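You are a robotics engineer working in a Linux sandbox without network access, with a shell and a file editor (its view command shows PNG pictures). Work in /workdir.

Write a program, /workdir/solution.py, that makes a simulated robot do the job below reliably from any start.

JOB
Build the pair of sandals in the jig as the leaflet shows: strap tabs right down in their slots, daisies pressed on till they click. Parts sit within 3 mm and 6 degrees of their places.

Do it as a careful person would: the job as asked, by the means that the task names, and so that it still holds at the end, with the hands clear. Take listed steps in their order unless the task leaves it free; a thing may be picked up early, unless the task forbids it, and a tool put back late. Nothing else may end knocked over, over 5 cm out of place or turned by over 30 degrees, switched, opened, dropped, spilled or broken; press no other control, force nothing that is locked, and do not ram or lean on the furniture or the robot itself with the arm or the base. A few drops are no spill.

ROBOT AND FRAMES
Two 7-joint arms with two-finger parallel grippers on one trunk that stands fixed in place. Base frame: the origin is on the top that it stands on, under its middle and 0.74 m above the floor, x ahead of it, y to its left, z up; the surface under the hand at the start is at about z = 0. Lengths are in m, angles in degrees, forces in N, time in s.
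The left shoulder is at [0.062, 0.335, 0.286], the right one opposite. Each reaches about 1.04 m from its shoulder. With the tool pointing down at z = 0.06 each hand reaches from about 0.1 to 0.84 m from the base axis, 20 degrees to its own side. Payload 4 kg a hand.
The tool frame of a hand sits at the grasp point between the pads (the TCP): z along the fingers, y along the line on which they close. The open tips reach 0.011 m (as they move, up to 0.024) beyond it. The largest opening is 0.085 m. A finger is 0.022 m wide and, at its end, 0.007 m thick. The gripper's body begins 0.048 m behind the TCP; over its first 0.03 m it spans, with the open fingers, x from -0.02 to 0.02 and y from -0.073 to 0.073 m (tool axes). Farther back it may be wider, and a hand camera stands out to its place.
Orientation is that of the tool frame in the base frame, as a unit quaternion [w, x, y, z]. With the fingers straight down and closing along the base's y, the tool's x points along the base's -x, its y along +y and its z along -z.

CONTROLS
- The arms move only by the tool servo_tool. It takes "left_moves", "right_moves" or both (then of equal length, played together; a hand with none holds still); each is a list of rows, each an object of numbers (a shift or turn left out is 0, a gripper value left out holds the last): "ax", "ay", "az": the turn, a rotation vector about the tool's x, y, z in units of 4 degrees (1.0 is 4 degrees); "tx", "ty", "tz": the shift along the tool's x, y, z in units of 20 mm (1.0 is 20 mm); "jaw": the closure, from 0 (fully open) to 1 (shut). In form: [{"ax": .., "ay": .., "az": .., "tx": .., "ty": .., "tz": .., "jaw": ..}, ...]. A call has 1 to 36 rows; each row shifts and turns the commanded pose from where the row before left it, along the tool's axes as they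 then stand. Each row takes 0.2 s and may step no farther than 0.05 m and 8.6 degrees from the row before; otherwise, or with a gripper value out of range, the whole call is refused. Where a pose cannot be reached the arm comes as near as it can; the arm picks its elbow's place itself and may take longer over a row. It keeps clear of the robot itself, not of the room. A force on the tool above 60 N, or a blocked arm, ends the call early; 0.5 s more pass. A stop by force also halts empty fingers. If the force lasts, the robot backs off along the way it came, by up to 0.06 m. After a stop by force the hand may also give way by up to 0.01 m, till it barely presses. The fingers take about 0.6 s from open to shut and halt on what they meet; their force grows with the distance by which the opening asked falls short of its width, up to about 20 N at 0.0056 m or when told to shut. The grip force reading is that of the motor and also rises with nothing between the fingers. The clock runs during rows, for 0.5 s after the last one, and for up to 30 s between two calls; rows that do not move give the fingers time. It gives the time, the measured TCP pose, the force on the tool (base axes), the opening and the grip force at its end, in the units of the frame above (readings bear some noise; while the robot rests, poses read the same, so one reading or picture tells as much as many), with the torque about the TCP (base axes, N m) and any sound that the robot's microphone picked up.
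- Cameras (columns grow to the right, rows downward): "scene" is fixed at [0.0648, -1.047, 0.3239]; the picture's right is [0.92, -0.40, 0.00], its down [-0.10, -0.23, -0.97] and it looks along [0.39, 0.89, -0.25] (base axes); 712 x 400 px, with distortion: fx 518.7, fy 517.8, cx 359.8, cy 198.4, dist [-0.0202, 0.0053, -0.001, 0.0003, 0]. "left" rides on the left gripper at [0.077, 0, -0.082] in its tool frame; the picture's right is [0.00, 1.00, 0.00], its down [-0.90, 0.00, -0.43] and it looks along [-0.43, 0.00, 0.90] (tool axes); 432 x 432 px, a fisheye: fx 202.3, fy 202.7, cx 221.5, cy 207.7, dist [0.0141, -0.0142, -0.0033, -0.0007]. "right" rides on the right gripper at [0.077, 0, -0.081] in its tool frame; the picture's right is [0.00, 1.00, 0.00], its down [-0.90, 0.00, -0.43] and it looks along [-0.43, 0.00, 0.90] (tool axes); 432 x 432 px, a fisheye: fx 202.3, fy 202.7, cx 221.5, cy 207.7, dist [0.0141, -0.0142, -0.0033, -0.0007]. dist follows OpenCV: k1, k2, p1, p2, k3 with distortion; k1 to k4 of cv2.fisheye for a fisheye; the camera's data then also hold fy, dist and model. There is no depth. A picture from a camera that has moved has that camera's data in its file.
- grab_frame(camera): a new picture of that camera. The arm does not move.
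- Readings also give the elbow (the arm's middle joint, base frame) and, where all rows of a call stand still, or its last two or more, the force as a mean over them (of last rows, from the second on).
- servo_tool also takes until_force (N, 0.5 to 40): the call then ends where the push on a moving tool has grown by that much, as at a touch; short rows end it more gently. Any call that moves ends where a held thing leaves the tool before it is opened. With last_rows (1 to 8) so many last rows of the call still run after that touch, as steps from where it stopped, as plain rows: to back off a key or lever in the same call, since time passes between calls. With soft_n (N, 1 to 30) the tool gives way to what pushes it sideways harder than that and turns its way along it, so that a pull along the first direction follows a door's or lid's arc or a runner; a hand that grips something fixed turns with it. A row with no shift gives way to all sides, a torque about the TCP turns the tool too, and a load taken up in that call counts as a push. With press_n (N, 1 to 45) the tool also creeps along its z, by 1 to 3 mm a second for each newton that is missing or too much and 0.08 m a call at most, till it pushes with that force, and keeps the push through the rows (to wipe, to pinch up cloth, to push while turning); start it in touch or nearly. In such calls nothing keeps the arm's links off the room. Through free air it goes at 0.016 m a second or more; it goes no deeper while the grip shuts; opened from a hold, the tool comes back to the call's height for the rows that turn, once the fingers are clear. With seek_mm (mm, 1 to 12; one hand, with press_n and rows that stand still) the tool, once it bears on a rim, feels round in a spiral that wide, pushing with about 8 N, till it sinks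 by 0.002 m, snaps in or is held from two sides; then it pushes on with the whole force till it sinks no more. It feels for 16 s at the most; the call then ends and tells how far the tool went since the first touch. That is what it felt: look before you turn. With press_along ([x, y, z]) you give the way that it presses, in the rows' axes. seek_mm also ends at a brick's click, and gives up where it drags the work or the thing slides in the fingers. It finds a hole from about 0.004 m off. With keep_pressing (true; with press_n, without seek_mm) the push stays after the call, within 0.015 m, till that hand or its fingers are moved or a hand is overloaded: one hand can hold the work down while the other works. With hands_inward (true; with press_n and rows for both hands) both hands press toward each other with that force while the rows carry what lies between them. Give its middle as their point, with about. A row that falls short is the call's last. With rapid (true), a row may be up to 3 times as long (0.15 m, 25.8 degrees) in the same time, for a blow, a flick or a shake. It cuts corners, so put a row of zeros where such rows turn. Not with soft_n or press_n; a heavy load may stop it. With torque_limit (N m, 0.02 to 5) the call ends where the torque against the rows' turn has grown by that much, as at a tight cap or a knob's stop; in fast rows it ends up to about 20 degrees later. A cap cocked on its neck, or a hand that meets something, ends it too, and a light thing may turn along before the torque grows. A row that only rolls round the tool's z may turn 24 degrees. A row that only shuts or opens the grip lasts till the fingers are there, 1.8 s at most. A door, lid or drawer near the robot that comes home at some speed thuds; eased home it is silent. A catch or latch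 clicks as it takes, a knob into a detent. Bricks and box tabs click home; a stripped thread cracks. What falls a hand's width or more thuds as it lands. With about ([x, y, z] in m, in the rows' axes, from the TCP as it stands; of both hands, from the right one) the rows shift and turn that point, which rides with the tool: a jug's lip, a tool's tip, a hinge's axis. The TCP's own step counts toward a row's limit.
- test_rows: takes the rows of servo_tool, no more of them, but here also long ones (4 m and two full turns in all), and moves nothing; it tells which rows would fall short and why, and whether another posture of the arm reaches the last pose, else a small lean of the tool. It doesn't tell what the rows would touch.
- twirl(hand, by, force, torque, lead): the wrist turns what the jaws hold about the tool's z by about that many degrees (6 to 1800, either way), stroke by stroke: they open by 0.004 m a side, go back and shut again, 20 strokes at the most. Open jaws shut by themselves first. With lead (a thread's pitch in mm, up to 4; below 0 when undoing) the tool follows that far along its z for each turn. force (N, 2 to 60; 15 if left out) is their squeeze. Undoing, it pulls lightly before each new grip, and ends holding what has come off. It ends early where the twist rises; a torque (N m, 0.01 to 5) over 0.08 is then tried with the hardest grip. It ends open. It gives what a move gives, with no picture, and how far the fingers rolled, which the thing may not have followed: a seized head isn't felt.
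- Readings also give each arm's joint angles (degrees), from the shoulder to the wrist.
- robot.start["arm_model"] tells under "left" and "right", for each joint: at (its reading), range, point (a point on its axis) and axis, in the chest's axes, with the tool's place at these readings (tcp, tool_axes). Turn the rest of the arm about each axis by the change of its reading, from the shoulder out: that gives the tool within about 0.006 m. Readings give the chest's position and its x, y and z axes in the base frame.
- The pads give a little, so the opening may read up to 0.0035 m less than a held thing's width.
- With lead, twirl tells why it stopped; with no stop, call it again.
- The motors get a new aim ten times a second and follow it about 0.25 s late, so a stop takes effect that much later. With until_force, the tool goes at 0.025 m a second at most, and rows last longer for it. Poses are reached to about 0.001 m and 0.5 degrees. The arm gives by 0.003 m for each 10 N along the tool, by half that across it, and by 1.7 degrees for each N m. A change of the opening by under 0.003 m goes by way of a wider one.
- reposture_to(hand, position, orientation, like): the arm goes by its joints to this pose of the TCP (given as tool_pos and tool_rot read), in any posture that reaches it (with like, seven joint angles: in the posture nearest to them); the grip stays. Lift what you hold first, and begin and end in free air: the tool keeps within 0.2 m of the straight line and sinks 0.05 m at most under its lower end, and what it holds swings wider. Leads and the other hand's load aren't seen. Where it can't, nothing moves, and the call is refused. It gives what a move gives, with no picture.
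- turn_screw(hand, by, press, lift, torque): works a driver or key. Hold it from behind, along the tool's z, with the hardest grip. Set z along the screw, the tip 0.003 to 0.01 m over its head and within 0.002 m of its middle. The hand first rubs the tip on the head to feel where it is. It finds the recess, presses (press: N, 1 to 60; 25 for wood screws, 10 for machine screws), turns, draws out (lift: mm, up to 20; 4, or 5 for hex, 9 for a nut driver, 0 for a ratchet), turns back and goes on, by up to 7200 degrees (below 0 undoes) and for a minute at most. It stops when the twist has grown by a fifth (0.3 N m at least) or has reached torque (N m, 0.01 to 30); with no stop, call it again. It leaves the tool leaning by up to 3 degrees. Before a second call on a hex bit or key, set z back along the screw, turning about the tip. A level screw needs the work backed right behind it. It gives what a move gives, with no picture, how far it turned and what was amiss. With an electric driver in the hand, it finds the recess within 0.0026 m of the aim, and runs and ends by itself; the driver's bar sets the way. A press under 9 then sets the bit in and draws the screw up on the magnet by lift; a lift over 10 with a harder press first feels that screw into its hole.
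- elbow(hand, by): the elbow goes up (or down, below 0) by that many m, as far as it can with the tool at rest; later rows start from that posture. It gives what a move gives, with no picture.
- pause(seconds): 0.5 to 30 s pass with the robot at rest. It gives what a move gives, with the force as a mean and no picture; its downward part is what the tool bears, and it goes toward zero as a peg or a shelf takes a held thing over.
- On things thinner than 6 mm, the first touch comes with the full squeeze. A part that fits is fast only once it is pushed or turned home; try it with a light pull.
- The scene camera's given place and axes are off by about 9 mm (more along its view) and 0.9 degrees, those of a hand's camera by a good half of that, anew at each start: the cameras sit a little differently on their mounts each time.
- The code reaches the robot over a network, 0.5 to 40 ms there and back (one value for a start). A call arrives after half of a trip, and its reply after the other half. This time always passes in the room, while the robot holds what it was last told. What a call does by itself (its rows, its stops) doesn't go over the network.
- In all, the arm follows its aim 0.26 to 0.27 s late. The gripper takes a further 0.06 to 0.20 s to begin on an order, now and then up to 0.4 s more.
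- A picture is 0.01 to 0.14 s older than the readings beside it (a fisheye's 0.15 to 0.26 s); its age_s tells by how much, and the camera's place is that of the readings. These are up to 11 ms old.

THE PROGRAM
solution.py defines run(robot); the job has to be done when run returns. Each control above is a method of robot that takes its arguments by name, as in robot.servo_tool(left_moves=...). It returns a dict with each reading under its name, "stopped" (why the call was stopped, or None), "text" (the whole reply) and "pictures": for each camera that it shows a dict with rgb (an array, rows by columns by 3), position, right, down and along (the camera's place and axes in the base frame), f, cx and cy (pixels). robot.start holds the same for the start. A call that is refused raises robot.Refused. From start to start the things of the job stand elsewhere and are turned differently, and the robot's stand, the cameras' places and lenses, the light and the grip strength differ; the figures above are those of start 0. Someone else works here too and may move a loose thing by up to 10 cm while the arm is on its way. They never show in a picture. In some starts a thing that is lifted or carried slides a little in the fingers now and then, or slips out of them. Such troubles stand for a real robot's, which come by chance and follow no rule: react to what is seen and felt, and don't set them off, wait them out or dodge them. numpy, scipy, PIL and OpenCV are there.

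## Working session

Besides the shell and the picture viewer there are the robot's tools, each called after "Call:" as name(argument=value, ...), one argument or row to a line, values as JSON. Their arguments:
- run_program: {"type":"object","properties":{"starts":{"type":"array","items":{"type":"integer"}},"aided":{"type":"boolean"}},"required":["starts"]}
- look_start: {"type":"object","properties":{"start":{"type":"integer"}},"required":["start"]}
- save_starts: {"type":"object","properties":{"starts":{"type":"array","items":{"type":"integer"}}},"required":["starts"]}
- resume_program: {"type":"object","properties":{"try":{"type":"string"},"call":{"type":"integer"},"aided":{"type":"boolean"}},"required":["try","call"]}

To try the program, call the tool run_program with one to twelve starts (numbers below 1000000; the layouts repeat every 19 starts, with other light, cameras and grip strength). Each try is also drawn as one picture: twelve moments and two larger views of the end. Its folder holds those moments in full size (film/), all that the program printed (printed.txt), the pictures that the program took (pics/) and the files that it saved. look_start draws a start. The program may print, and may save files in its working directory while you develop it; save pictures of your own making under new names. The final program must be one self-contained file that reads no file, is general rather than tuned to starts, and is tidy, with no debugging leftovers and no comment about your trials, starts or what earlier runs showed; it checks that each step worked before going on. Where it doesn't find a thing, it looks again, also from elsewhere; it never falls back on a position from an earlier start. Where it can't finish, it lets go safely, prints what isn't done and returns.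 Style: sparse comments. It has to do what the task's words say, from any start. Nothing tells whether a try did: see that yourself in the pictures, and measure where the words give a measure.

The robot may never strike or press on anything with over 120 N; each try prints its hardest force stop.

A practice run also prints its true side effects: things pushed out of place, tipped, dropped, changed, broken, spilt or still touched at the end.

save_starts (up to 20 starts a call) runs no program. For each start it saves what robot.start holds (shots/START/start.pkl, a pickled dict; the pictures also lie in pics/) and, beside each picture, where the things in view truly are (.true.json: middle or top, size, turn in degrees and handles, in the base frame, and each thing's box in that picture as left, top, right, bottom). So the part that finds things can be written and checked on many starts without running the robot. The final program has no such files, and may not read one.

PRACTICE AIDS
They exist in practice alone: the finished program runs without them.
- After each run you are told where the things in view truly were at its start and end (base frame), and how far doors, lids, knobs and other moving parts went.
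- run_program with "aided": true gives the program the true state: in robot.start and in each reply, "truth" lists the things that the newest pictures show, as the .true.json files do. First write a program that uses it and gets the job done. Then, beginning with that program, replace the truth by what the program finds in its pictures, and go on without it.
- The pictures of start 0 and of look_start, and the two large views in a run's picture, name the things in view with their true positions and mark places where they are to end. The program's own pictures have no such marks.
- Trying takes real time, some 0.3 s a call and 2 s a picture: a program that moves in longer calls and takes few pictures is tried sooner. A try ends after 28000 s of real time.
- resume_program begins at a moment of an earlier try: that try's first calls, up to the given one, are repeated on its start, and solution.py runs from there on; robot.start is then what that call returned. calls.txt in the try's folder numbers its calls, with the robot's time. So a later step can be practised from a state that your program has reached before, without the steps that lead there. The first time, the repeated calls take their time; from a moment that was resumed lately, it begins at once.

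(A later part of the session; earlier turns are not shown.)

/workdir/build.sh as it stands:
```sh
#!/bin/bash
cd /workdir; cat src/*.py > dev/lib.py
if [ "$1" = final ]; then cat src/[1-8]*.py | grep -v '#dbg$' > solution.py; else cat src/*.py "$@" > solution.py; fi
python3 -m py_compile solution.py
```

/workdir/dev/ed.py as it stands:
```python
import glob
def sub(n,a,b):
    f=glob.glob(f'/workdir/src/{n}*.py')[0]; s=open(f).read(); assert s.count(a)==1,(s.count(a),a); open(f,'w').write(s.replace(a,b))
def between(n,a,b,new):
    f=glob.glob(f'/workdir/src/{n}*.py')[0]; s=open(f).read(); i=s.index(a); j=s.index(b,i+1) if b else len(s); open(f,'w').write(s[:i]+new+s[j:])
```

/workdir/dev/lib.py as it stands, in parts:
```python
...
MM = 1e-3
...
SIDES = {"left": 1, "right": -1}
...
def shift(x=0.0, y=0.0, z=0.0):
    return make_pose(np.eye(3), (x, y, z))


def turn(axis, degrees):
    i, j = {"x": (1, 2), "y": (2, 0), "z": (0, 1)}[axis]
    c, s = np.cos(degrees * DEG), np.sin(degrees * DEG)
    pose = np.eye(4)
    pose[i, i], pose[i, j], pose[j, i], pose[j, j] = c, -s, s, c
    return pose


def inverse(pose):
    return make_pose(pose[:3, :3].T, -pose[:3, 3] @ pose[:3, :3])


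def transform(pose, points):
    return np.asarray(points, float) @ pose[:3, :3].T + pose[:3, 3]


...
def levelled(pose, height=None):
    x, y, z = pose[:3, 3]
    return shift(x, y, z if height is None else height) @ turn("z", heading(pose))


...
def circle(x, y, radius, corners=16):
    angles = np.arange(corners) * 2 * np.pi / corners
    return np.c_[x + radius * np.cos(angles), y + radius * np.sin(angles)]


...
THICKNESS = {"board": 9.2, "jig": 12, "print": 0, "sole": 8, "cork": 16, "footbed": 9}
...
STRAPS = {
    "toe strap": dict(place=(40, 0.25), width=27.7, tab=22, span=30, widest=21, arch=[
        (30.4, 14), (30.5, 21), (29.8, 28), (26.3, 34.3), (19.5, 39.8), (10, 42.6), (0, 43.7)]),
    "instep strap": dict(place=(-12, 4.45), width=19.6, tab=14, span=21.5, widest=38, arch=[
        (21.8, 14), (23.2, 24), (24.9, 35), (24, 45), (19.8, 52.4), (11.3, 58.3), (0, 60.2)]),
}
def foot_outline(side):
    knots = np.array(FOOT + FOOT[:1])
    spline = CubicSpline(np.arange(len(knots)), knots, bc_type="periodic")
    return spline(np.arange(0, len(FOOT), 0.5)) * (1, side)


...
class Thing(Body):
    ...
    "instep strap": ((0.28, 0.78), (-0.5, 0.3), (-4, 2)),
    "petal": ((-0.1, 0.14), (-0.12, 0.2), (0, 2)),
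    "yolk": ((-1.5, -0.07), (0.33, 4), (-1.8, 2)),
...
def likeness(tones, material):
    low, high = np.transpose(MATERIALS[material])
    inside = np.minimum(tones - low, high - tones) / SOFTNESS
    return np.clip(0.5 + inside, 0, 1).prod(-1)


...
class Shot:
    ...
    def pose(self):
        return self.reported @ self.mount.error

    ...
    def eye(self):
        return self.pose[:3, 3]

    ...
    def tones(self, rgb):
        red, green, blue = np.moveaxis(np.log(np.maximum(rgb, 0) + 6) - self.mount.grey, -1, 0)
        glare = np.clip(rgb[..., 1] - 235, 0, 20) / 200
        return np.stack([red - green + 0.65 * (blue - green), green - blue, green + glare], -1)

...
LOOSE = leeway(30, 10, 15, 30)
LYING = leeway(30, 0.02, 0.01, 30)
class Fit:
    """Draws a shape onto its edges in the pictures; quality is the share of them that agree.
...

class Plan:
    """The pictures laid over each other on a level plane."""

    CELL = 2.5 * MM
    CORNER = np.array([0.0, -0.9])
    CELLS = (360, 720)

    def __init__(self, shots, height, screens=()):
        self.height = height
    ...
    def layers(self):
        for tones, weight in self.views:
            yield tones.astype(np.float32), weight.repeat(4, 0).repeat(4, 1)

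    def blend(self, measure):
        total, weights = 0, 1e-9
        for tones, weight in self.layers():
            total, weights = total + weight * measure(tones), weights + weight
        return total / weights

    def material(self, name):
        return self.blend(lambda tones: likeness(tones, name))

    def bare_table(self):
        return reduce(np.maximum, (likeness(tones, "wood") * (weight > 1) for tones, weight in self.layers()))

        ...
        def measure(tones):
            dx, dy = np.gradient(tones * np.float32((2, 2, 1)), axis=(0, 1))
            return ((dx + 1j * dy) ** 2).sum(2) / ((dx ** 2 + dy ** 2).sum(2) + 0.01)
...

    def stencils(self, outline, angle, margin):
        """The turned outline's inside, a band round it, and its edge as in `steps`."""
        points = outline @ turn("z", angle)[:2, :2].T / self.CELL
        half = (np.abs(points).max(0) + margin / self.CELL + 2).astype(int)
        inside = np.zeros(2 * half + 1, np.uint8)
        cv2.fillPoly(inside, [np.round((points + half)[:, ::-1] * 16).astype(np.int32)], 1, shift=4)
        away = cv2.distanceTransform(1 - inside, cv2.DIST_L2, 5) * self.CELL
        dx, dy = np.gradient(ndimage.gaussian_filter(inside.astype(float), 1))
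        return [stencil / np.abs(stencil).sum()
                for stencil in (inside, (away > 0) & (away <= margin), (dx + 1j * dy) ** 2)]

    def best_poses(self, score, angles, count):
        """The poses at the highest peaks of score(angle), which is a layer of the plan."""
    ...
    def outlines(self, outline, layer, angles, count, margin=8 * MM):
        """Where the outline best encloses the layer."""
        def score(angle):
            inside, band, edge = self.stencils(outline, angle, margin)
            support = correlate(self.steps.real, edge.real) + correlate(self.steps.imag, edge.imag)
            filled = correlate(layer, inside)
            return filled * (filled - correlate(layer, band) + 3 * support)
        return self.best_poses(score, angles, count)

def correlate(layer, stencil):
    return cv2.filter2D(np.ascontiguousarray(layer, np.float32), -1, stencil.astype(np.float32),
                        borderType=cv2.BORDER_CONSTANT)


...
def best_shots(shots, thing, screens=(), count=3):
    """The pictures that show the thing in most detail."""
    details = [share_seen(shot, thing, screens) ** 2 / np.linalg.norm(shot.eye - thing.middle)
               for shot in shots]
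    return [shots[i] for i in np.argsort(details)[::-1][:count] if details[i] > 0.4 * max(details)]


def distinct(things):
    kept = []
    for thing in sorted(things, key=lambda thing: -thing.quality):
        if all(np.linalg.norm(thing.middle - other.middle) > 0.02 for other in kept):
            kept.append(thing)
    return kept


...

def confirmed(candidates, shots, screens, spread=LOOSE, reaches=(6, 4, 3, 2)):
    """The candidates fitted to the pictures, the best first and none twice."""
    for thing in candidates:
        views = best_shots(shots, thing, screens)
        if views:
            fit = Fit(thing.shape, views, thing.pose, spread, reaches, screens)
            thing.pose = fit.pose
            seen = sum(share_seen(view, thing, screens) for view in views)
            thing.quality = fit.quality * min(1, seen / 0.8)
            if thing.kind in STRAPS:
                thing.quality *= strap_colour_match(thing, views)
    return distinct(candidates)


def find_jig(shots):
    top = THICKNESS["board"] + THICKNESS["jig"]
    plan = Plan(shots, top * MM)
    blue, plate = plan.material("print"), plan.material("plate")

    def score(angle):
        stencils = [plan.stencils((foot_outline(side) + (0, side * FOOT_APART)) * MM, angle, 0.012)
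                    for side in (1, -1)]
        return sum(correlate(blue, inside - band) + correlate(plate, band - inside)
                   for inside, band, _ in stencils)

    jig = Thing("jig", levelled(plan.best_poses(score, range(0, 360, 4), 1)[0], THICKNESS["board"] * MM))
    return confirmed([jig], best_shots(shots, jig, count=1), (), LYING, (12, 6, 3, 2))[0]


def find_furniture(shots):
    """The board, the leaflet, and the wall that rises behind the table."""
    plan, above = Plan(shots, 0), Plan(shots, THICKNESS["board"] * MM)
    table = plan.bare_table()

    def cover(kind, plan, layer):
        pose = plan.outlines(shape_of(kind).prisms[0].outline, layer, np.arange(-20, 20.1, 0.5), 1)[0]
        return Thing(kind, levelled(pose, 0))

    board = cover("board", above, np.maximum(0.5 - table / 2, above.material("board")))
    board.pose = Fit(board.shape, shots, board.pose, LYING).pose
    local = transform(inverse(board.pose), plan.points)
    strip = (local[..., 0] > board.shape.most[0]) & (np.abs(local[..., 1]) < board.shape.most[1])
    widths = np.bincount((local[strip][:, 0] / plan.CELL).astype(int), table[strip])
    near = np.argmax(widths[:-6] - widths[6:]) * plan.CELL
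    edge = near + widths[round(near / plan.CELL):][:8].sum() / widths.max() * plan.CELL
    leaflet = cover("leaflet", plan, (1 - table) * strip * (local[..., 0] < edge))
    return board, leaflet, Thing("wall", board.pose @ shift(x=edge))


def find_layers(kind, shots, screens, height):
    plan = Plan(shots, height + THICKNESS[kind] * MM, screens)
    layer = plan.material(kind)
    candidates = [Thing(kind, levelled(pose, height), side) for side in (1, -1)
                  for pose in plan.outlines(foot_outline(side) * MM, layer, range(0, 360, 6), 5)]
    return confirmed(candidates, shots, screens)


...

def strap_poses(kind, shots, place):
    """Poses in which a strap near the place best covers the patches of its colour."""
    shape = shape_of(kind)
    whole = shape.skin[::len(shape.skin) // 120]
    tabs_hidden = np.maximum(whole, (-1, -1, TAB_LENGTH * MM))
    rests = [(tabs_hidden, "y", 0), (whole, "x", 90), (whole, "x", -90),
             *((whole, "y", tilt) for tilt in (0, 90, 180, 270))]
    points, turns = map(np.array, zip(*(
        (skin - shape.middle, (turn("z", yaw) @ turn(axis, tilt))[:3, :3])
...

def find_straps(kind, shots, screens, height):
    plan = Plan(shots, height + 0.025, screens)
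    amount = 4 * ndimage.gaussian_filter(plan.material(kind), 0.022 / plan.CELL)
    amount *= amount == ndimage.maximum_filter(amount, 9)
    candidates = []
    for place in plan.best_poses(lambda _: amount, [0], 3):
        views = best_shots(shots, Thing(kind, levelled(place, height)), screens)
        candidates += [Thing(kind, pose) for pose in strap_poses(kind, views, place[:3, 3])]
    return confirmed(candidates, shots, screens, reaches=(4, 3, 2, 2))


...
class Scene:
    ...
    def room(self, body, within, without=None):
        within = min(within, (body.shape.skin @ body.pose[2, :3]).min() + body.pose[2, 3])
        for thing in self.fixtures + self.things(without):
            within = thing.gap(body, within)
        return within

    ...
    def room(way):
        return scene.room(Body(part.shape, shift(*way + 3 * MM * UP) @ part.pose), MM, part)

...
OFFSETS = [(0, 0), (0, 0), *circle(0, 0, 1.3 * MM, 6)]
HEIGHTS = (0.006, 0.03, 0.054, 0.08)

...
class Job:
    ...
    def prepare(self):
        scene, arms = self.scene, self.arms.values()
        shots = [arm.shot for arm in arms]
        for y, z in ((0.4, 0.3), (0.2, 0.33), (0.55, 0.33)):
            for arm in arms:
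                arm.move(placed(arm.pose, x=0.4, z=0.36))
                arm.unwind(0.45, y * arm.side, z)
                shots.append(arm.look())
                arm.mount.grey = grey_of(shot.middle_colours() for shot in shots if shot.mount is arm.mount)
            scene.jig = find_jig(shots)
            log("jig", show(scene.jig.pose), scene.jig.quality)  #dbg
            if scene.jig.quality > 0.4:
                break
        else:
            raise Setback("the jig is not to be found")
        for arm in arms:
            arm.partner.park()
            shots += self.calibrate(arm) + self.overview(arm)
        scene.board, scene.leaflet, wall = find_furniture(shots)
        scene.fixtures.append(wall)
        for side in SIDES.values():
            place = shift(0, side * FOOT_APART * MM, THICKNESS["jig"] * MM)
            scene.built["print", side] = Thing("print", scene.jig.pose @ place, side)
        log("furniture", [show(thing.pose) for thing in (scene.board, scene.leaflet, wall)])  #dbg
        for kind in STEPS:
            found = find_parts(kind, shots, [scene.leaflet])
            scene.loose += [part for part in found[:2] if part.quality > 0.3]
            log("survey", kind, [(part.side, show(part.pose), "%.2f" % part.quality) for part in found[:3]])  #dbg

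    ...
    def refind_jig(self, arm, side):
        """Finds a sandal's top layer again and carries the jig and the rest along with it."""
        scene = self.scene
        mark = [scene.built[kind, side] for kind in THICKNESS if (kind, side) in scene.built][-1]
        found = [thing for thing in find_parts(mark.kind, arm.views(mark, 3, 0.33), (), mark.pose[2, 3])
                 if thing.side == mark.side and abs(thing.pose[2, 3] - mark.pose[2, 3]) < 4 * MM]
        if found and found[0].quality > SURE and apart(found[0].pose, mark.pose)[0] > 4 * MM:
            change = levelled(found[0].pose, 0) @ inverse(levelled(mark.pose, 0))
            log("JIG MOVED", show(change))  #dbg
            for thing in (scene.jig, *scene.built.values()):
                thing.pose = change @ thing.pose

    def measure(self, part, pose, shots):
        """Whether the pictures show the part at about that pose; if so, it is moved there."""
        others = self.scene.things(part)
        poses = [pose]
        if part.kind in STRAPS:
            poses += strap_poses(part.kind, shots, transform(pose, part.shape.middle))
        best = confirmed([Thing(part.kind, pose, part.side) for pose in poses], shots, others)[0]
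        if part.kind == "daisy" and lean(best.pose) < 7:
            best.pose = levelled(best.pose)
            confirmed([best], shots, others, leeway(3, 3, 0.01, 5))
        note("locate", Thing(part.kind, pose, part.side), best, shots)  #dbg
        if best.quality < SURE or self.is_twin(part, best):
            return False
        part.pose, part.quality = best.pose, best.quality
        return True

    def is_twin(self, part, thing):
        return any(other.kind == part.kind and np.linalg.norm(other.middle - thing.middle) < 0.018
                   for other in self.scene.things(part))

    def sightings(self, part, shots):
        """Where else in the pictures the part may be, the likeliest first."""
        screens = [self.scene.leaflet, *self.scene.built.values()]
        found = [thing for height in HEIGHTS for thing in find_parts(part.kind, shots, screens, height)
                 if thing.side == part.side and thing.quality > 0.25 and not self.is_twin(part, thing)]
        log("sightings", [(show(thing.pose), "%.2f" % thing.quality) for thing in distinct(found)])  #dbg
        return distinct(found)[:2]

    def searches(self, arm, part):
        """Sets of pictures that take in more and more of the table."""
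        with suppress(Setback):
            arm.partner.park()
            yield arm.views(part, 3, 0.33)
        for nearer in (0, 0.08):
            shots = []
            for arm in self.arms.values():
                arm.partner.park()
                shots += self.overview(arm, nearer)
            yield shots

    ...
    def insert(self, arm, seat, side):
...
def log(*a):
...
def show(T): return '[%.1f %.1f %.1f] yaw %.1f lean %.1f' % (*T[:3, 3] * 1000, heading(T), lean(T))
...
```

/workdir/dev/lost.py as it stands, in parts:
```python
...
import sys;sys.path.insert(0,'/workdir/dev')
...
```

View /workdir/v/a.png

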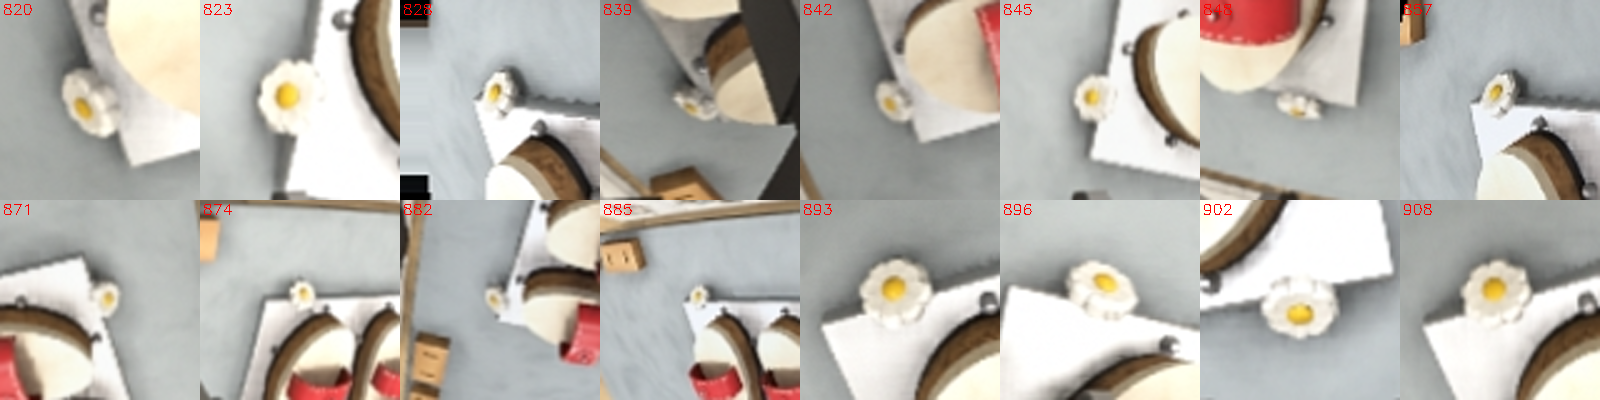

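```bash
cd /workdir && python3 - <<'EOF'
import sys;sys.path.insert(0,'dev')
from ed import *
between('30','    def bare_table(','    def stencils(','''    def best(self, measure):
        return reduce(np.maximum, (measure(tones) * (weight > 1) for tones, weight in self.layers()))

    @cached_property
    def steps(self):
        return ndimage.gaussian_filter(self.blend(steps_in), 1)

''')
sub('30','''class Plan:''','''def steps_in(tones, faint=0.01):
    """Edge strength as a complex number whose angle is twice that of the edge's normal."""
    dx, dy = np.gradient(tones * np.float32((2, 2, 1)), axis=(0, 1))
    return ((dx + 1j * dy) ** 2).sum(2) / ((dx ** 2 + dy ** 2).sum(2) + faint)


class Plan:''')
sub('30','and its edge as in `steps`."""','and its edge as `steps_in` gives it."""')
sub('30','''            support = correlate(self.steps.real, edge.real) + correlate(self.steps.imag, edge.imag)
            filled = correlate(layer, inside)
            return filled * (filled - correlate(layer, band) + 3 * support)''','''            filled = correlate(layer, inside)
            return filled * (filled - correlate(layer, band) + 3 * correlate(self.steps, edge))''')
sub('30','''def correlate(layer, stencil):
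''','''def correlate(layer, stencil):
    if np.iscomplexobj(layer):
        return correlate(layer.real, stencil.real) + correlate(layer.imag, stencil.imag)
''')
sub('30','table = plan.bare_table()','table = plan.best(lambda tones: likeness(tones, "wood"))')
between('30','def find_layers(','def strap_poses(','''def layer_guesses(kind, side, shots, screens, height):
    plan = Plan(shots, height + THICKNESS[kind] * MM, screens)
    places = plan.outlines(foot_outline(side) * MM, plan.material(kind), range(0, 360, 6), 5)
    return [levelled(place, height) for place in places]


def daisy_guesses(kind, side, shots, screens, height):
    plan = Plan(shots, height + 7 * MM, screens)
    (heart, _, _), (_, ring, _), (_, around, edge) = (
        plan.stencils(circle(0, 0, radius * MM), 0, 5.2 * MM) for radius in (2.5, 4.5, 12.3))

    def flower(tones):
        blue = tones[..., 2] - tones[..., 1]
        white = correlate(blue, ring)
        uneven = np.sqrt(np.abs(correlate(blue ** 2, ring) - white ** 2))
        contrast = np.minimum(white - correlate(blue, heart), 2 * (white - correlate(blue, around)))
        return (np.tanh(contrast.clip(0) / (uneven + 0.05)) * correlate(likeness(tones, "petal"), ring)
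                * correlate(steps_in(tones, 0.003), edge))

    score = (plan.blend(flower) + plan.best(flower)) / 2
    faces = (np.eye(4), shift(z=8 * MM) @ turn("x", 180))
    return [levelled(place, height) @ turn("z", angle) @ face
            for place in plan.best_poses(lambda _: score, [0], 6) for angle, face in product((0, 15, 30), faces)]


''')
between('30','def find_straps(',None,'''def strap_guesses(kind, side, shots, screens, height):
    plan = Plan(shots, height + 0.025, screens)
    amount = 4 * ndimage.gaussian_filter(plan.material(kind), 0.022 / plan.CELL)
    amount *= amount == ndimage.maximum_filter(amount, 9)
    guesses = []
    for place in plan.best_poses(lambda _: amount, [0], 3):
        views = best_shots(shots, Thing(kind, levelled(place, height)), screens)
        guesses += strap_poses(kind, views, place[:3, 3])
    return guesses


def find_parts(kind, side, shots, screens, height=6 * MM):
    """All parts of a kind that rest at about that height, the surest first."""
    guess = layer_guesses if side else strap_guesses if kind in STRAPS else daisy_guesses
    masks = [screen for screen in screens if kind != "daisy" or not screen.side]
    return confirmed([Thing(kind, pose, side) for pose in guess(kind, side, shots, masks, height)], shots, screens)


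def variants(part, shots):
    """Other poses that the part may have if it was not fitted well."""
    if part.kind in STRAPS:
        return strap_poses(part.kind, shots, part.middle)
    if part.side:
        hinges = [shift(0, y, THICKNESS[part.kind] * MM) for y in (-0.03, 0.03)]
        tilts = [turn("x", roll) for roll in (-45, -30, -15, 15, 30, 45)] + [turn("y", 8), turn("y", -8)]
    else:
        hinges = [shift(z=8 * MM) @ turn("z", yaw) for yaw in range(0, 360, 60)]
        tilts = [turn("x", 30) @ turn("z", yaw) for yaw in (0, 22.5)]
    return [part.pose @ hinge @ tilt @ inverse(hinge) for hinge, tilt in product(hinges, tilts)]


def polished(part, shots, screens):
    while part.quality < 0.8:
        poses = [part.pose] + variants(part, best_shots(shots, part, screens))
        best = confirmed([Thing(part.kind, pose, part.side) for pose in poses], shots, screens)[0]
        if best.quality < part.quality + 0.05:
            return max(part, best, key=lambda thing: thing.quality)
        part = best
    return part
''')
sub('30','''def confirmed(candidates, shots, screens, spread=LOOSE, reaches=(6, 4, 3, 2)):
    """The candidates fitted to the pictures, the best first and none twice."""
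    for thing in candidates:
        views = best_shots(shots, thing, screens)
        if views:
            fit = Fit(thing.shape, views, thing.pose, spread, reaches, screens)''','''def confirmed(candidates, shots, screens, spread=LOOSE):
    """The candidates fitted to the pictures, the best first and none twice."""
    for thing in candidates:
        views = best_shots(shots, thing, screens)
        reaches = (12, 6, 3, 2) if thing.kind == "jig" else (6, 4, 3, 2) if thing.side else (4, 3, 2, 2)
        if views:
            fit = Fit(thing.shape, views, thing.pose, spread, reaches, screens)''')
sub('30','(), LYING, (12, 6, 3, 2))[0]','(), LYING)[0]')
sub('20','"petal": ((-0.1, 0.14), (-0.12, 0.2), (0, 2)),','"petal": ((-0.1, 0.14), (-0.12, 0.2), (-0.7, 2)),')
sub('70','''            found = find_parts(kind, shots, [scene.leaflet])
            scene.loose += [part for part in found[:2] if part.quality > 0.3]''','''            sides = SIDES.values() if kind in THICKNESS else [0]
            found = distinct(part for side in sides for part in find_parts(kind, side, shots, [scene.leaflet]))
            scene.loose += [part for part in found[:2] if part.quality > 0.3]''')
sub('70','''        found = [thing for thing in find_parts(mark.kind, arm.views(mark, 3, 0.33), (), mark.pose[2, 3])
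                 if thing.side == mark.side and abs(thing.pose[2, 3] - mark.pose[2, 3]) < 4 * MM]''','''        shots, height = arm.views(mark, 3, 0.33), mark.pose[2, 3]
        found = [thing for thing in find_parts(mark.kind, mark.side, shots, (), height)
                 if abs(thing.pose[2, 3] - height) < 4 * MM]''')
sub('70','''        poses = [pose]
        if part.kind in STRAPS:
            poses += strap_poses(part.kind, shots, transform(pose, part.shape.middle))
        best = confirmed([Thing(part.kind, pose, part.side) for pose in poses], shots, others)[0]
''','''        best = polished(confirmed([Thing(part.kind, pose, part.side)], shots, others)[0], shots, others)
''')
between('70','        screens = [self.scene.leaflet, *self.scene.built.values()]','    def searches(','''        def likely(things, least):
            return distinct(thing for thing in things if thing.quality > least and not self.is_twin(part, thing)
                            and abs(self.scene.room(thing, 0.02, part)) < 0.018)

        screens = [self.scene.leaflet, *self.scene.built.values()]
        found = likely(chain(*(find_parts(part.kind, part.side, shots, screens, z) for z in HEIGHTS)), 0.1)
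        found = likely((polished(thing, shots, screens) for thing in found[:4]), 0.3)
        log("sightings", [(show(thing.pose), "%.2f" % thing.quality) for thing in found])  #dbg
        return found[:2]

''')
sub('70','HEIGHTS = (0.006, 0.03, 0.054, 0.08)','HEIGHTS = (0.006, 0.026, 0.05, 0.08)')
EOF
./build.sh; python3 dev/lost.py daisy > /tmp/a.txt & python3 dev/lost.py cork,footbed 114:25 114:26 114:31 114:32 127:3 127:4 117:3 117:4 126:2 start86 > /tmp/b.txt; wait; cat /tmp/a.txt /tmp/b.txt
```

```text
2284 609 dais 2 lean 35 q0.83 | *0/l34/q0.83 161/l139/q0.53 17s
25116 823 dais 2 lean 43 q0.68 | *2/l45/q0.77 270/l163/q0.65 16s
25116 848 dais 3 lean 43 q0.68 | *2/l64/q0.77 136/l145/q0.48 37s
25117 1130 dais 2 lean 177 q0.84 | *0/l179/q0.80 174/l158/q0.46 13s
25126 1068 dais 2 lean -1 q-1.00 | *9/l169/q0.90 38/l171/q0.40 13s
25126 1089 dais 3 lean -1 q-1.00 | 407/l3/q0.95 *12/l174/q0.86 15s
25126 1180 dais 2 lean -1 q-1.00 | *8/l170/q0.83 40/l168/q0.40 14s
25126 1195 dais 3 lean -1 q-1.00 | 17/l171/q0.92 *6/l176/q0.84 10s
25126 1296 dais 2 lean -1 q-1.00 | *8/l170/q0.84 331/l167/q0.62 10s
25126 1317 dais 3 lean -1 q-1.00 | 18/l171/q0.92 *6/l174/q0.87 11s
25128 876 dais 2 lean 0 q0.86 | *1/l2/q0.93 126/l155/q0.32 15s
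25128 938 dais 2 lean 176 q0.92 | *1/l179/q0.84 86/l145/q0.48 13s
2286 146 cork 2 lean 21 q0.85 | *0/l21/q0.84 28/l33/q0.32 21s
2286 161 cork 3 lean 21 q0.85 | *1/l21/q0.87 434/l46/q0.35 26s
25114 250 cork 2 lean -1 q-1.00 |  23s
25114 265 cork 3 lean -1 q-1.00 | *8/l35/q0.75 28s
25117 340 foot 2 lean 26 q0.78 | 71/l31/q0.73 314/l8/q0.58 24s
25117 365 foot 3 lean 26 q0.78 | 72/l32/q0.80 26s
25117 466 foot 2 lean 26 q0.78 | 71/l31/q0.75 29s
25117 491 foot 3 lean 26 q0.78 | 72/l31/q0.76 27s
25126 257 cork 2 lean 24 q0.57 | *1/l24/q0.64 27s
25126 276 cork 3 lean 24 q0.57 | *1/l24/q0.62 30s
25127 308 cork 2 lean 27 q0.82 | *1/l27/q0.79 22s
25127 370 foot 2 lean 20 q0.59 | *4/l29/q0.87 232/l25/q0.37 24s
25127 395 foot 2 lean 26 q0.92 | *1/l26/q0.93 22s
25127 415 foot 2 lean 25 q0.90 | *0/l25/q0.88 248/l21/q0.31 23s
25127 424 foot 3 lean 25 q0.90 | *1/l25/q0.84 312/l15/q0.34 22s
25127 444 foot 2 lean 20 q0.77 | *0/l20/q0.90 277/l12/q0.38 20s
25127 464 foot 2 lean 15 q0.68 | *3/l21/q0.92 247/l12/q0.32 21s
25127 485 foot 2 lean 24 q0.91 | *1/l24/q0.91 261/l15/q0.43 22s
```

```bash
cd /workdir && ls src dev && wc -l src/* && cat build.sh
```

```text
dev:
base0.py
cal0.pkl
cal0.py
cal1.py
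cal5.pkl
cals.pkl
chaos.py
crop.py
e1.py
e2.py
e3.py
e4.py
ed.py
furn.py
held.py
kin0.py
lib.py
lost.pkl
lost.py
mc.py
mc2.py
mklost.py
pre.py
raw.py
resume.py
sheet.py
straps.py
tv.py
vis.py
x.py
x1.py
x2.py
x3.py

src:
10_geom.py
20_vision.py
30_find.py
40_arm.py
50_plan.py
60_work.py
70_task.py
90_dbg.py
  425 src/10_geom.py
  263 src/20_vision.py
  280 src/30_find.py
  165 src/40_arm.py
  240 src/50_plan.py
  278 src/60_work.py
  343 src/70_task.py
   57 src/90_dbg.py
 2051 total
#!/bin/bash
cd /workdir; cat src/*.py > dev/lib.py
if [ "$1" = final ]; then cat src/[1-8]*.py | grep -v '#dbg$' > solution.py; else cat src/*.py "$@" > solution.py; fi
python3 -m py_compile solution.py
```

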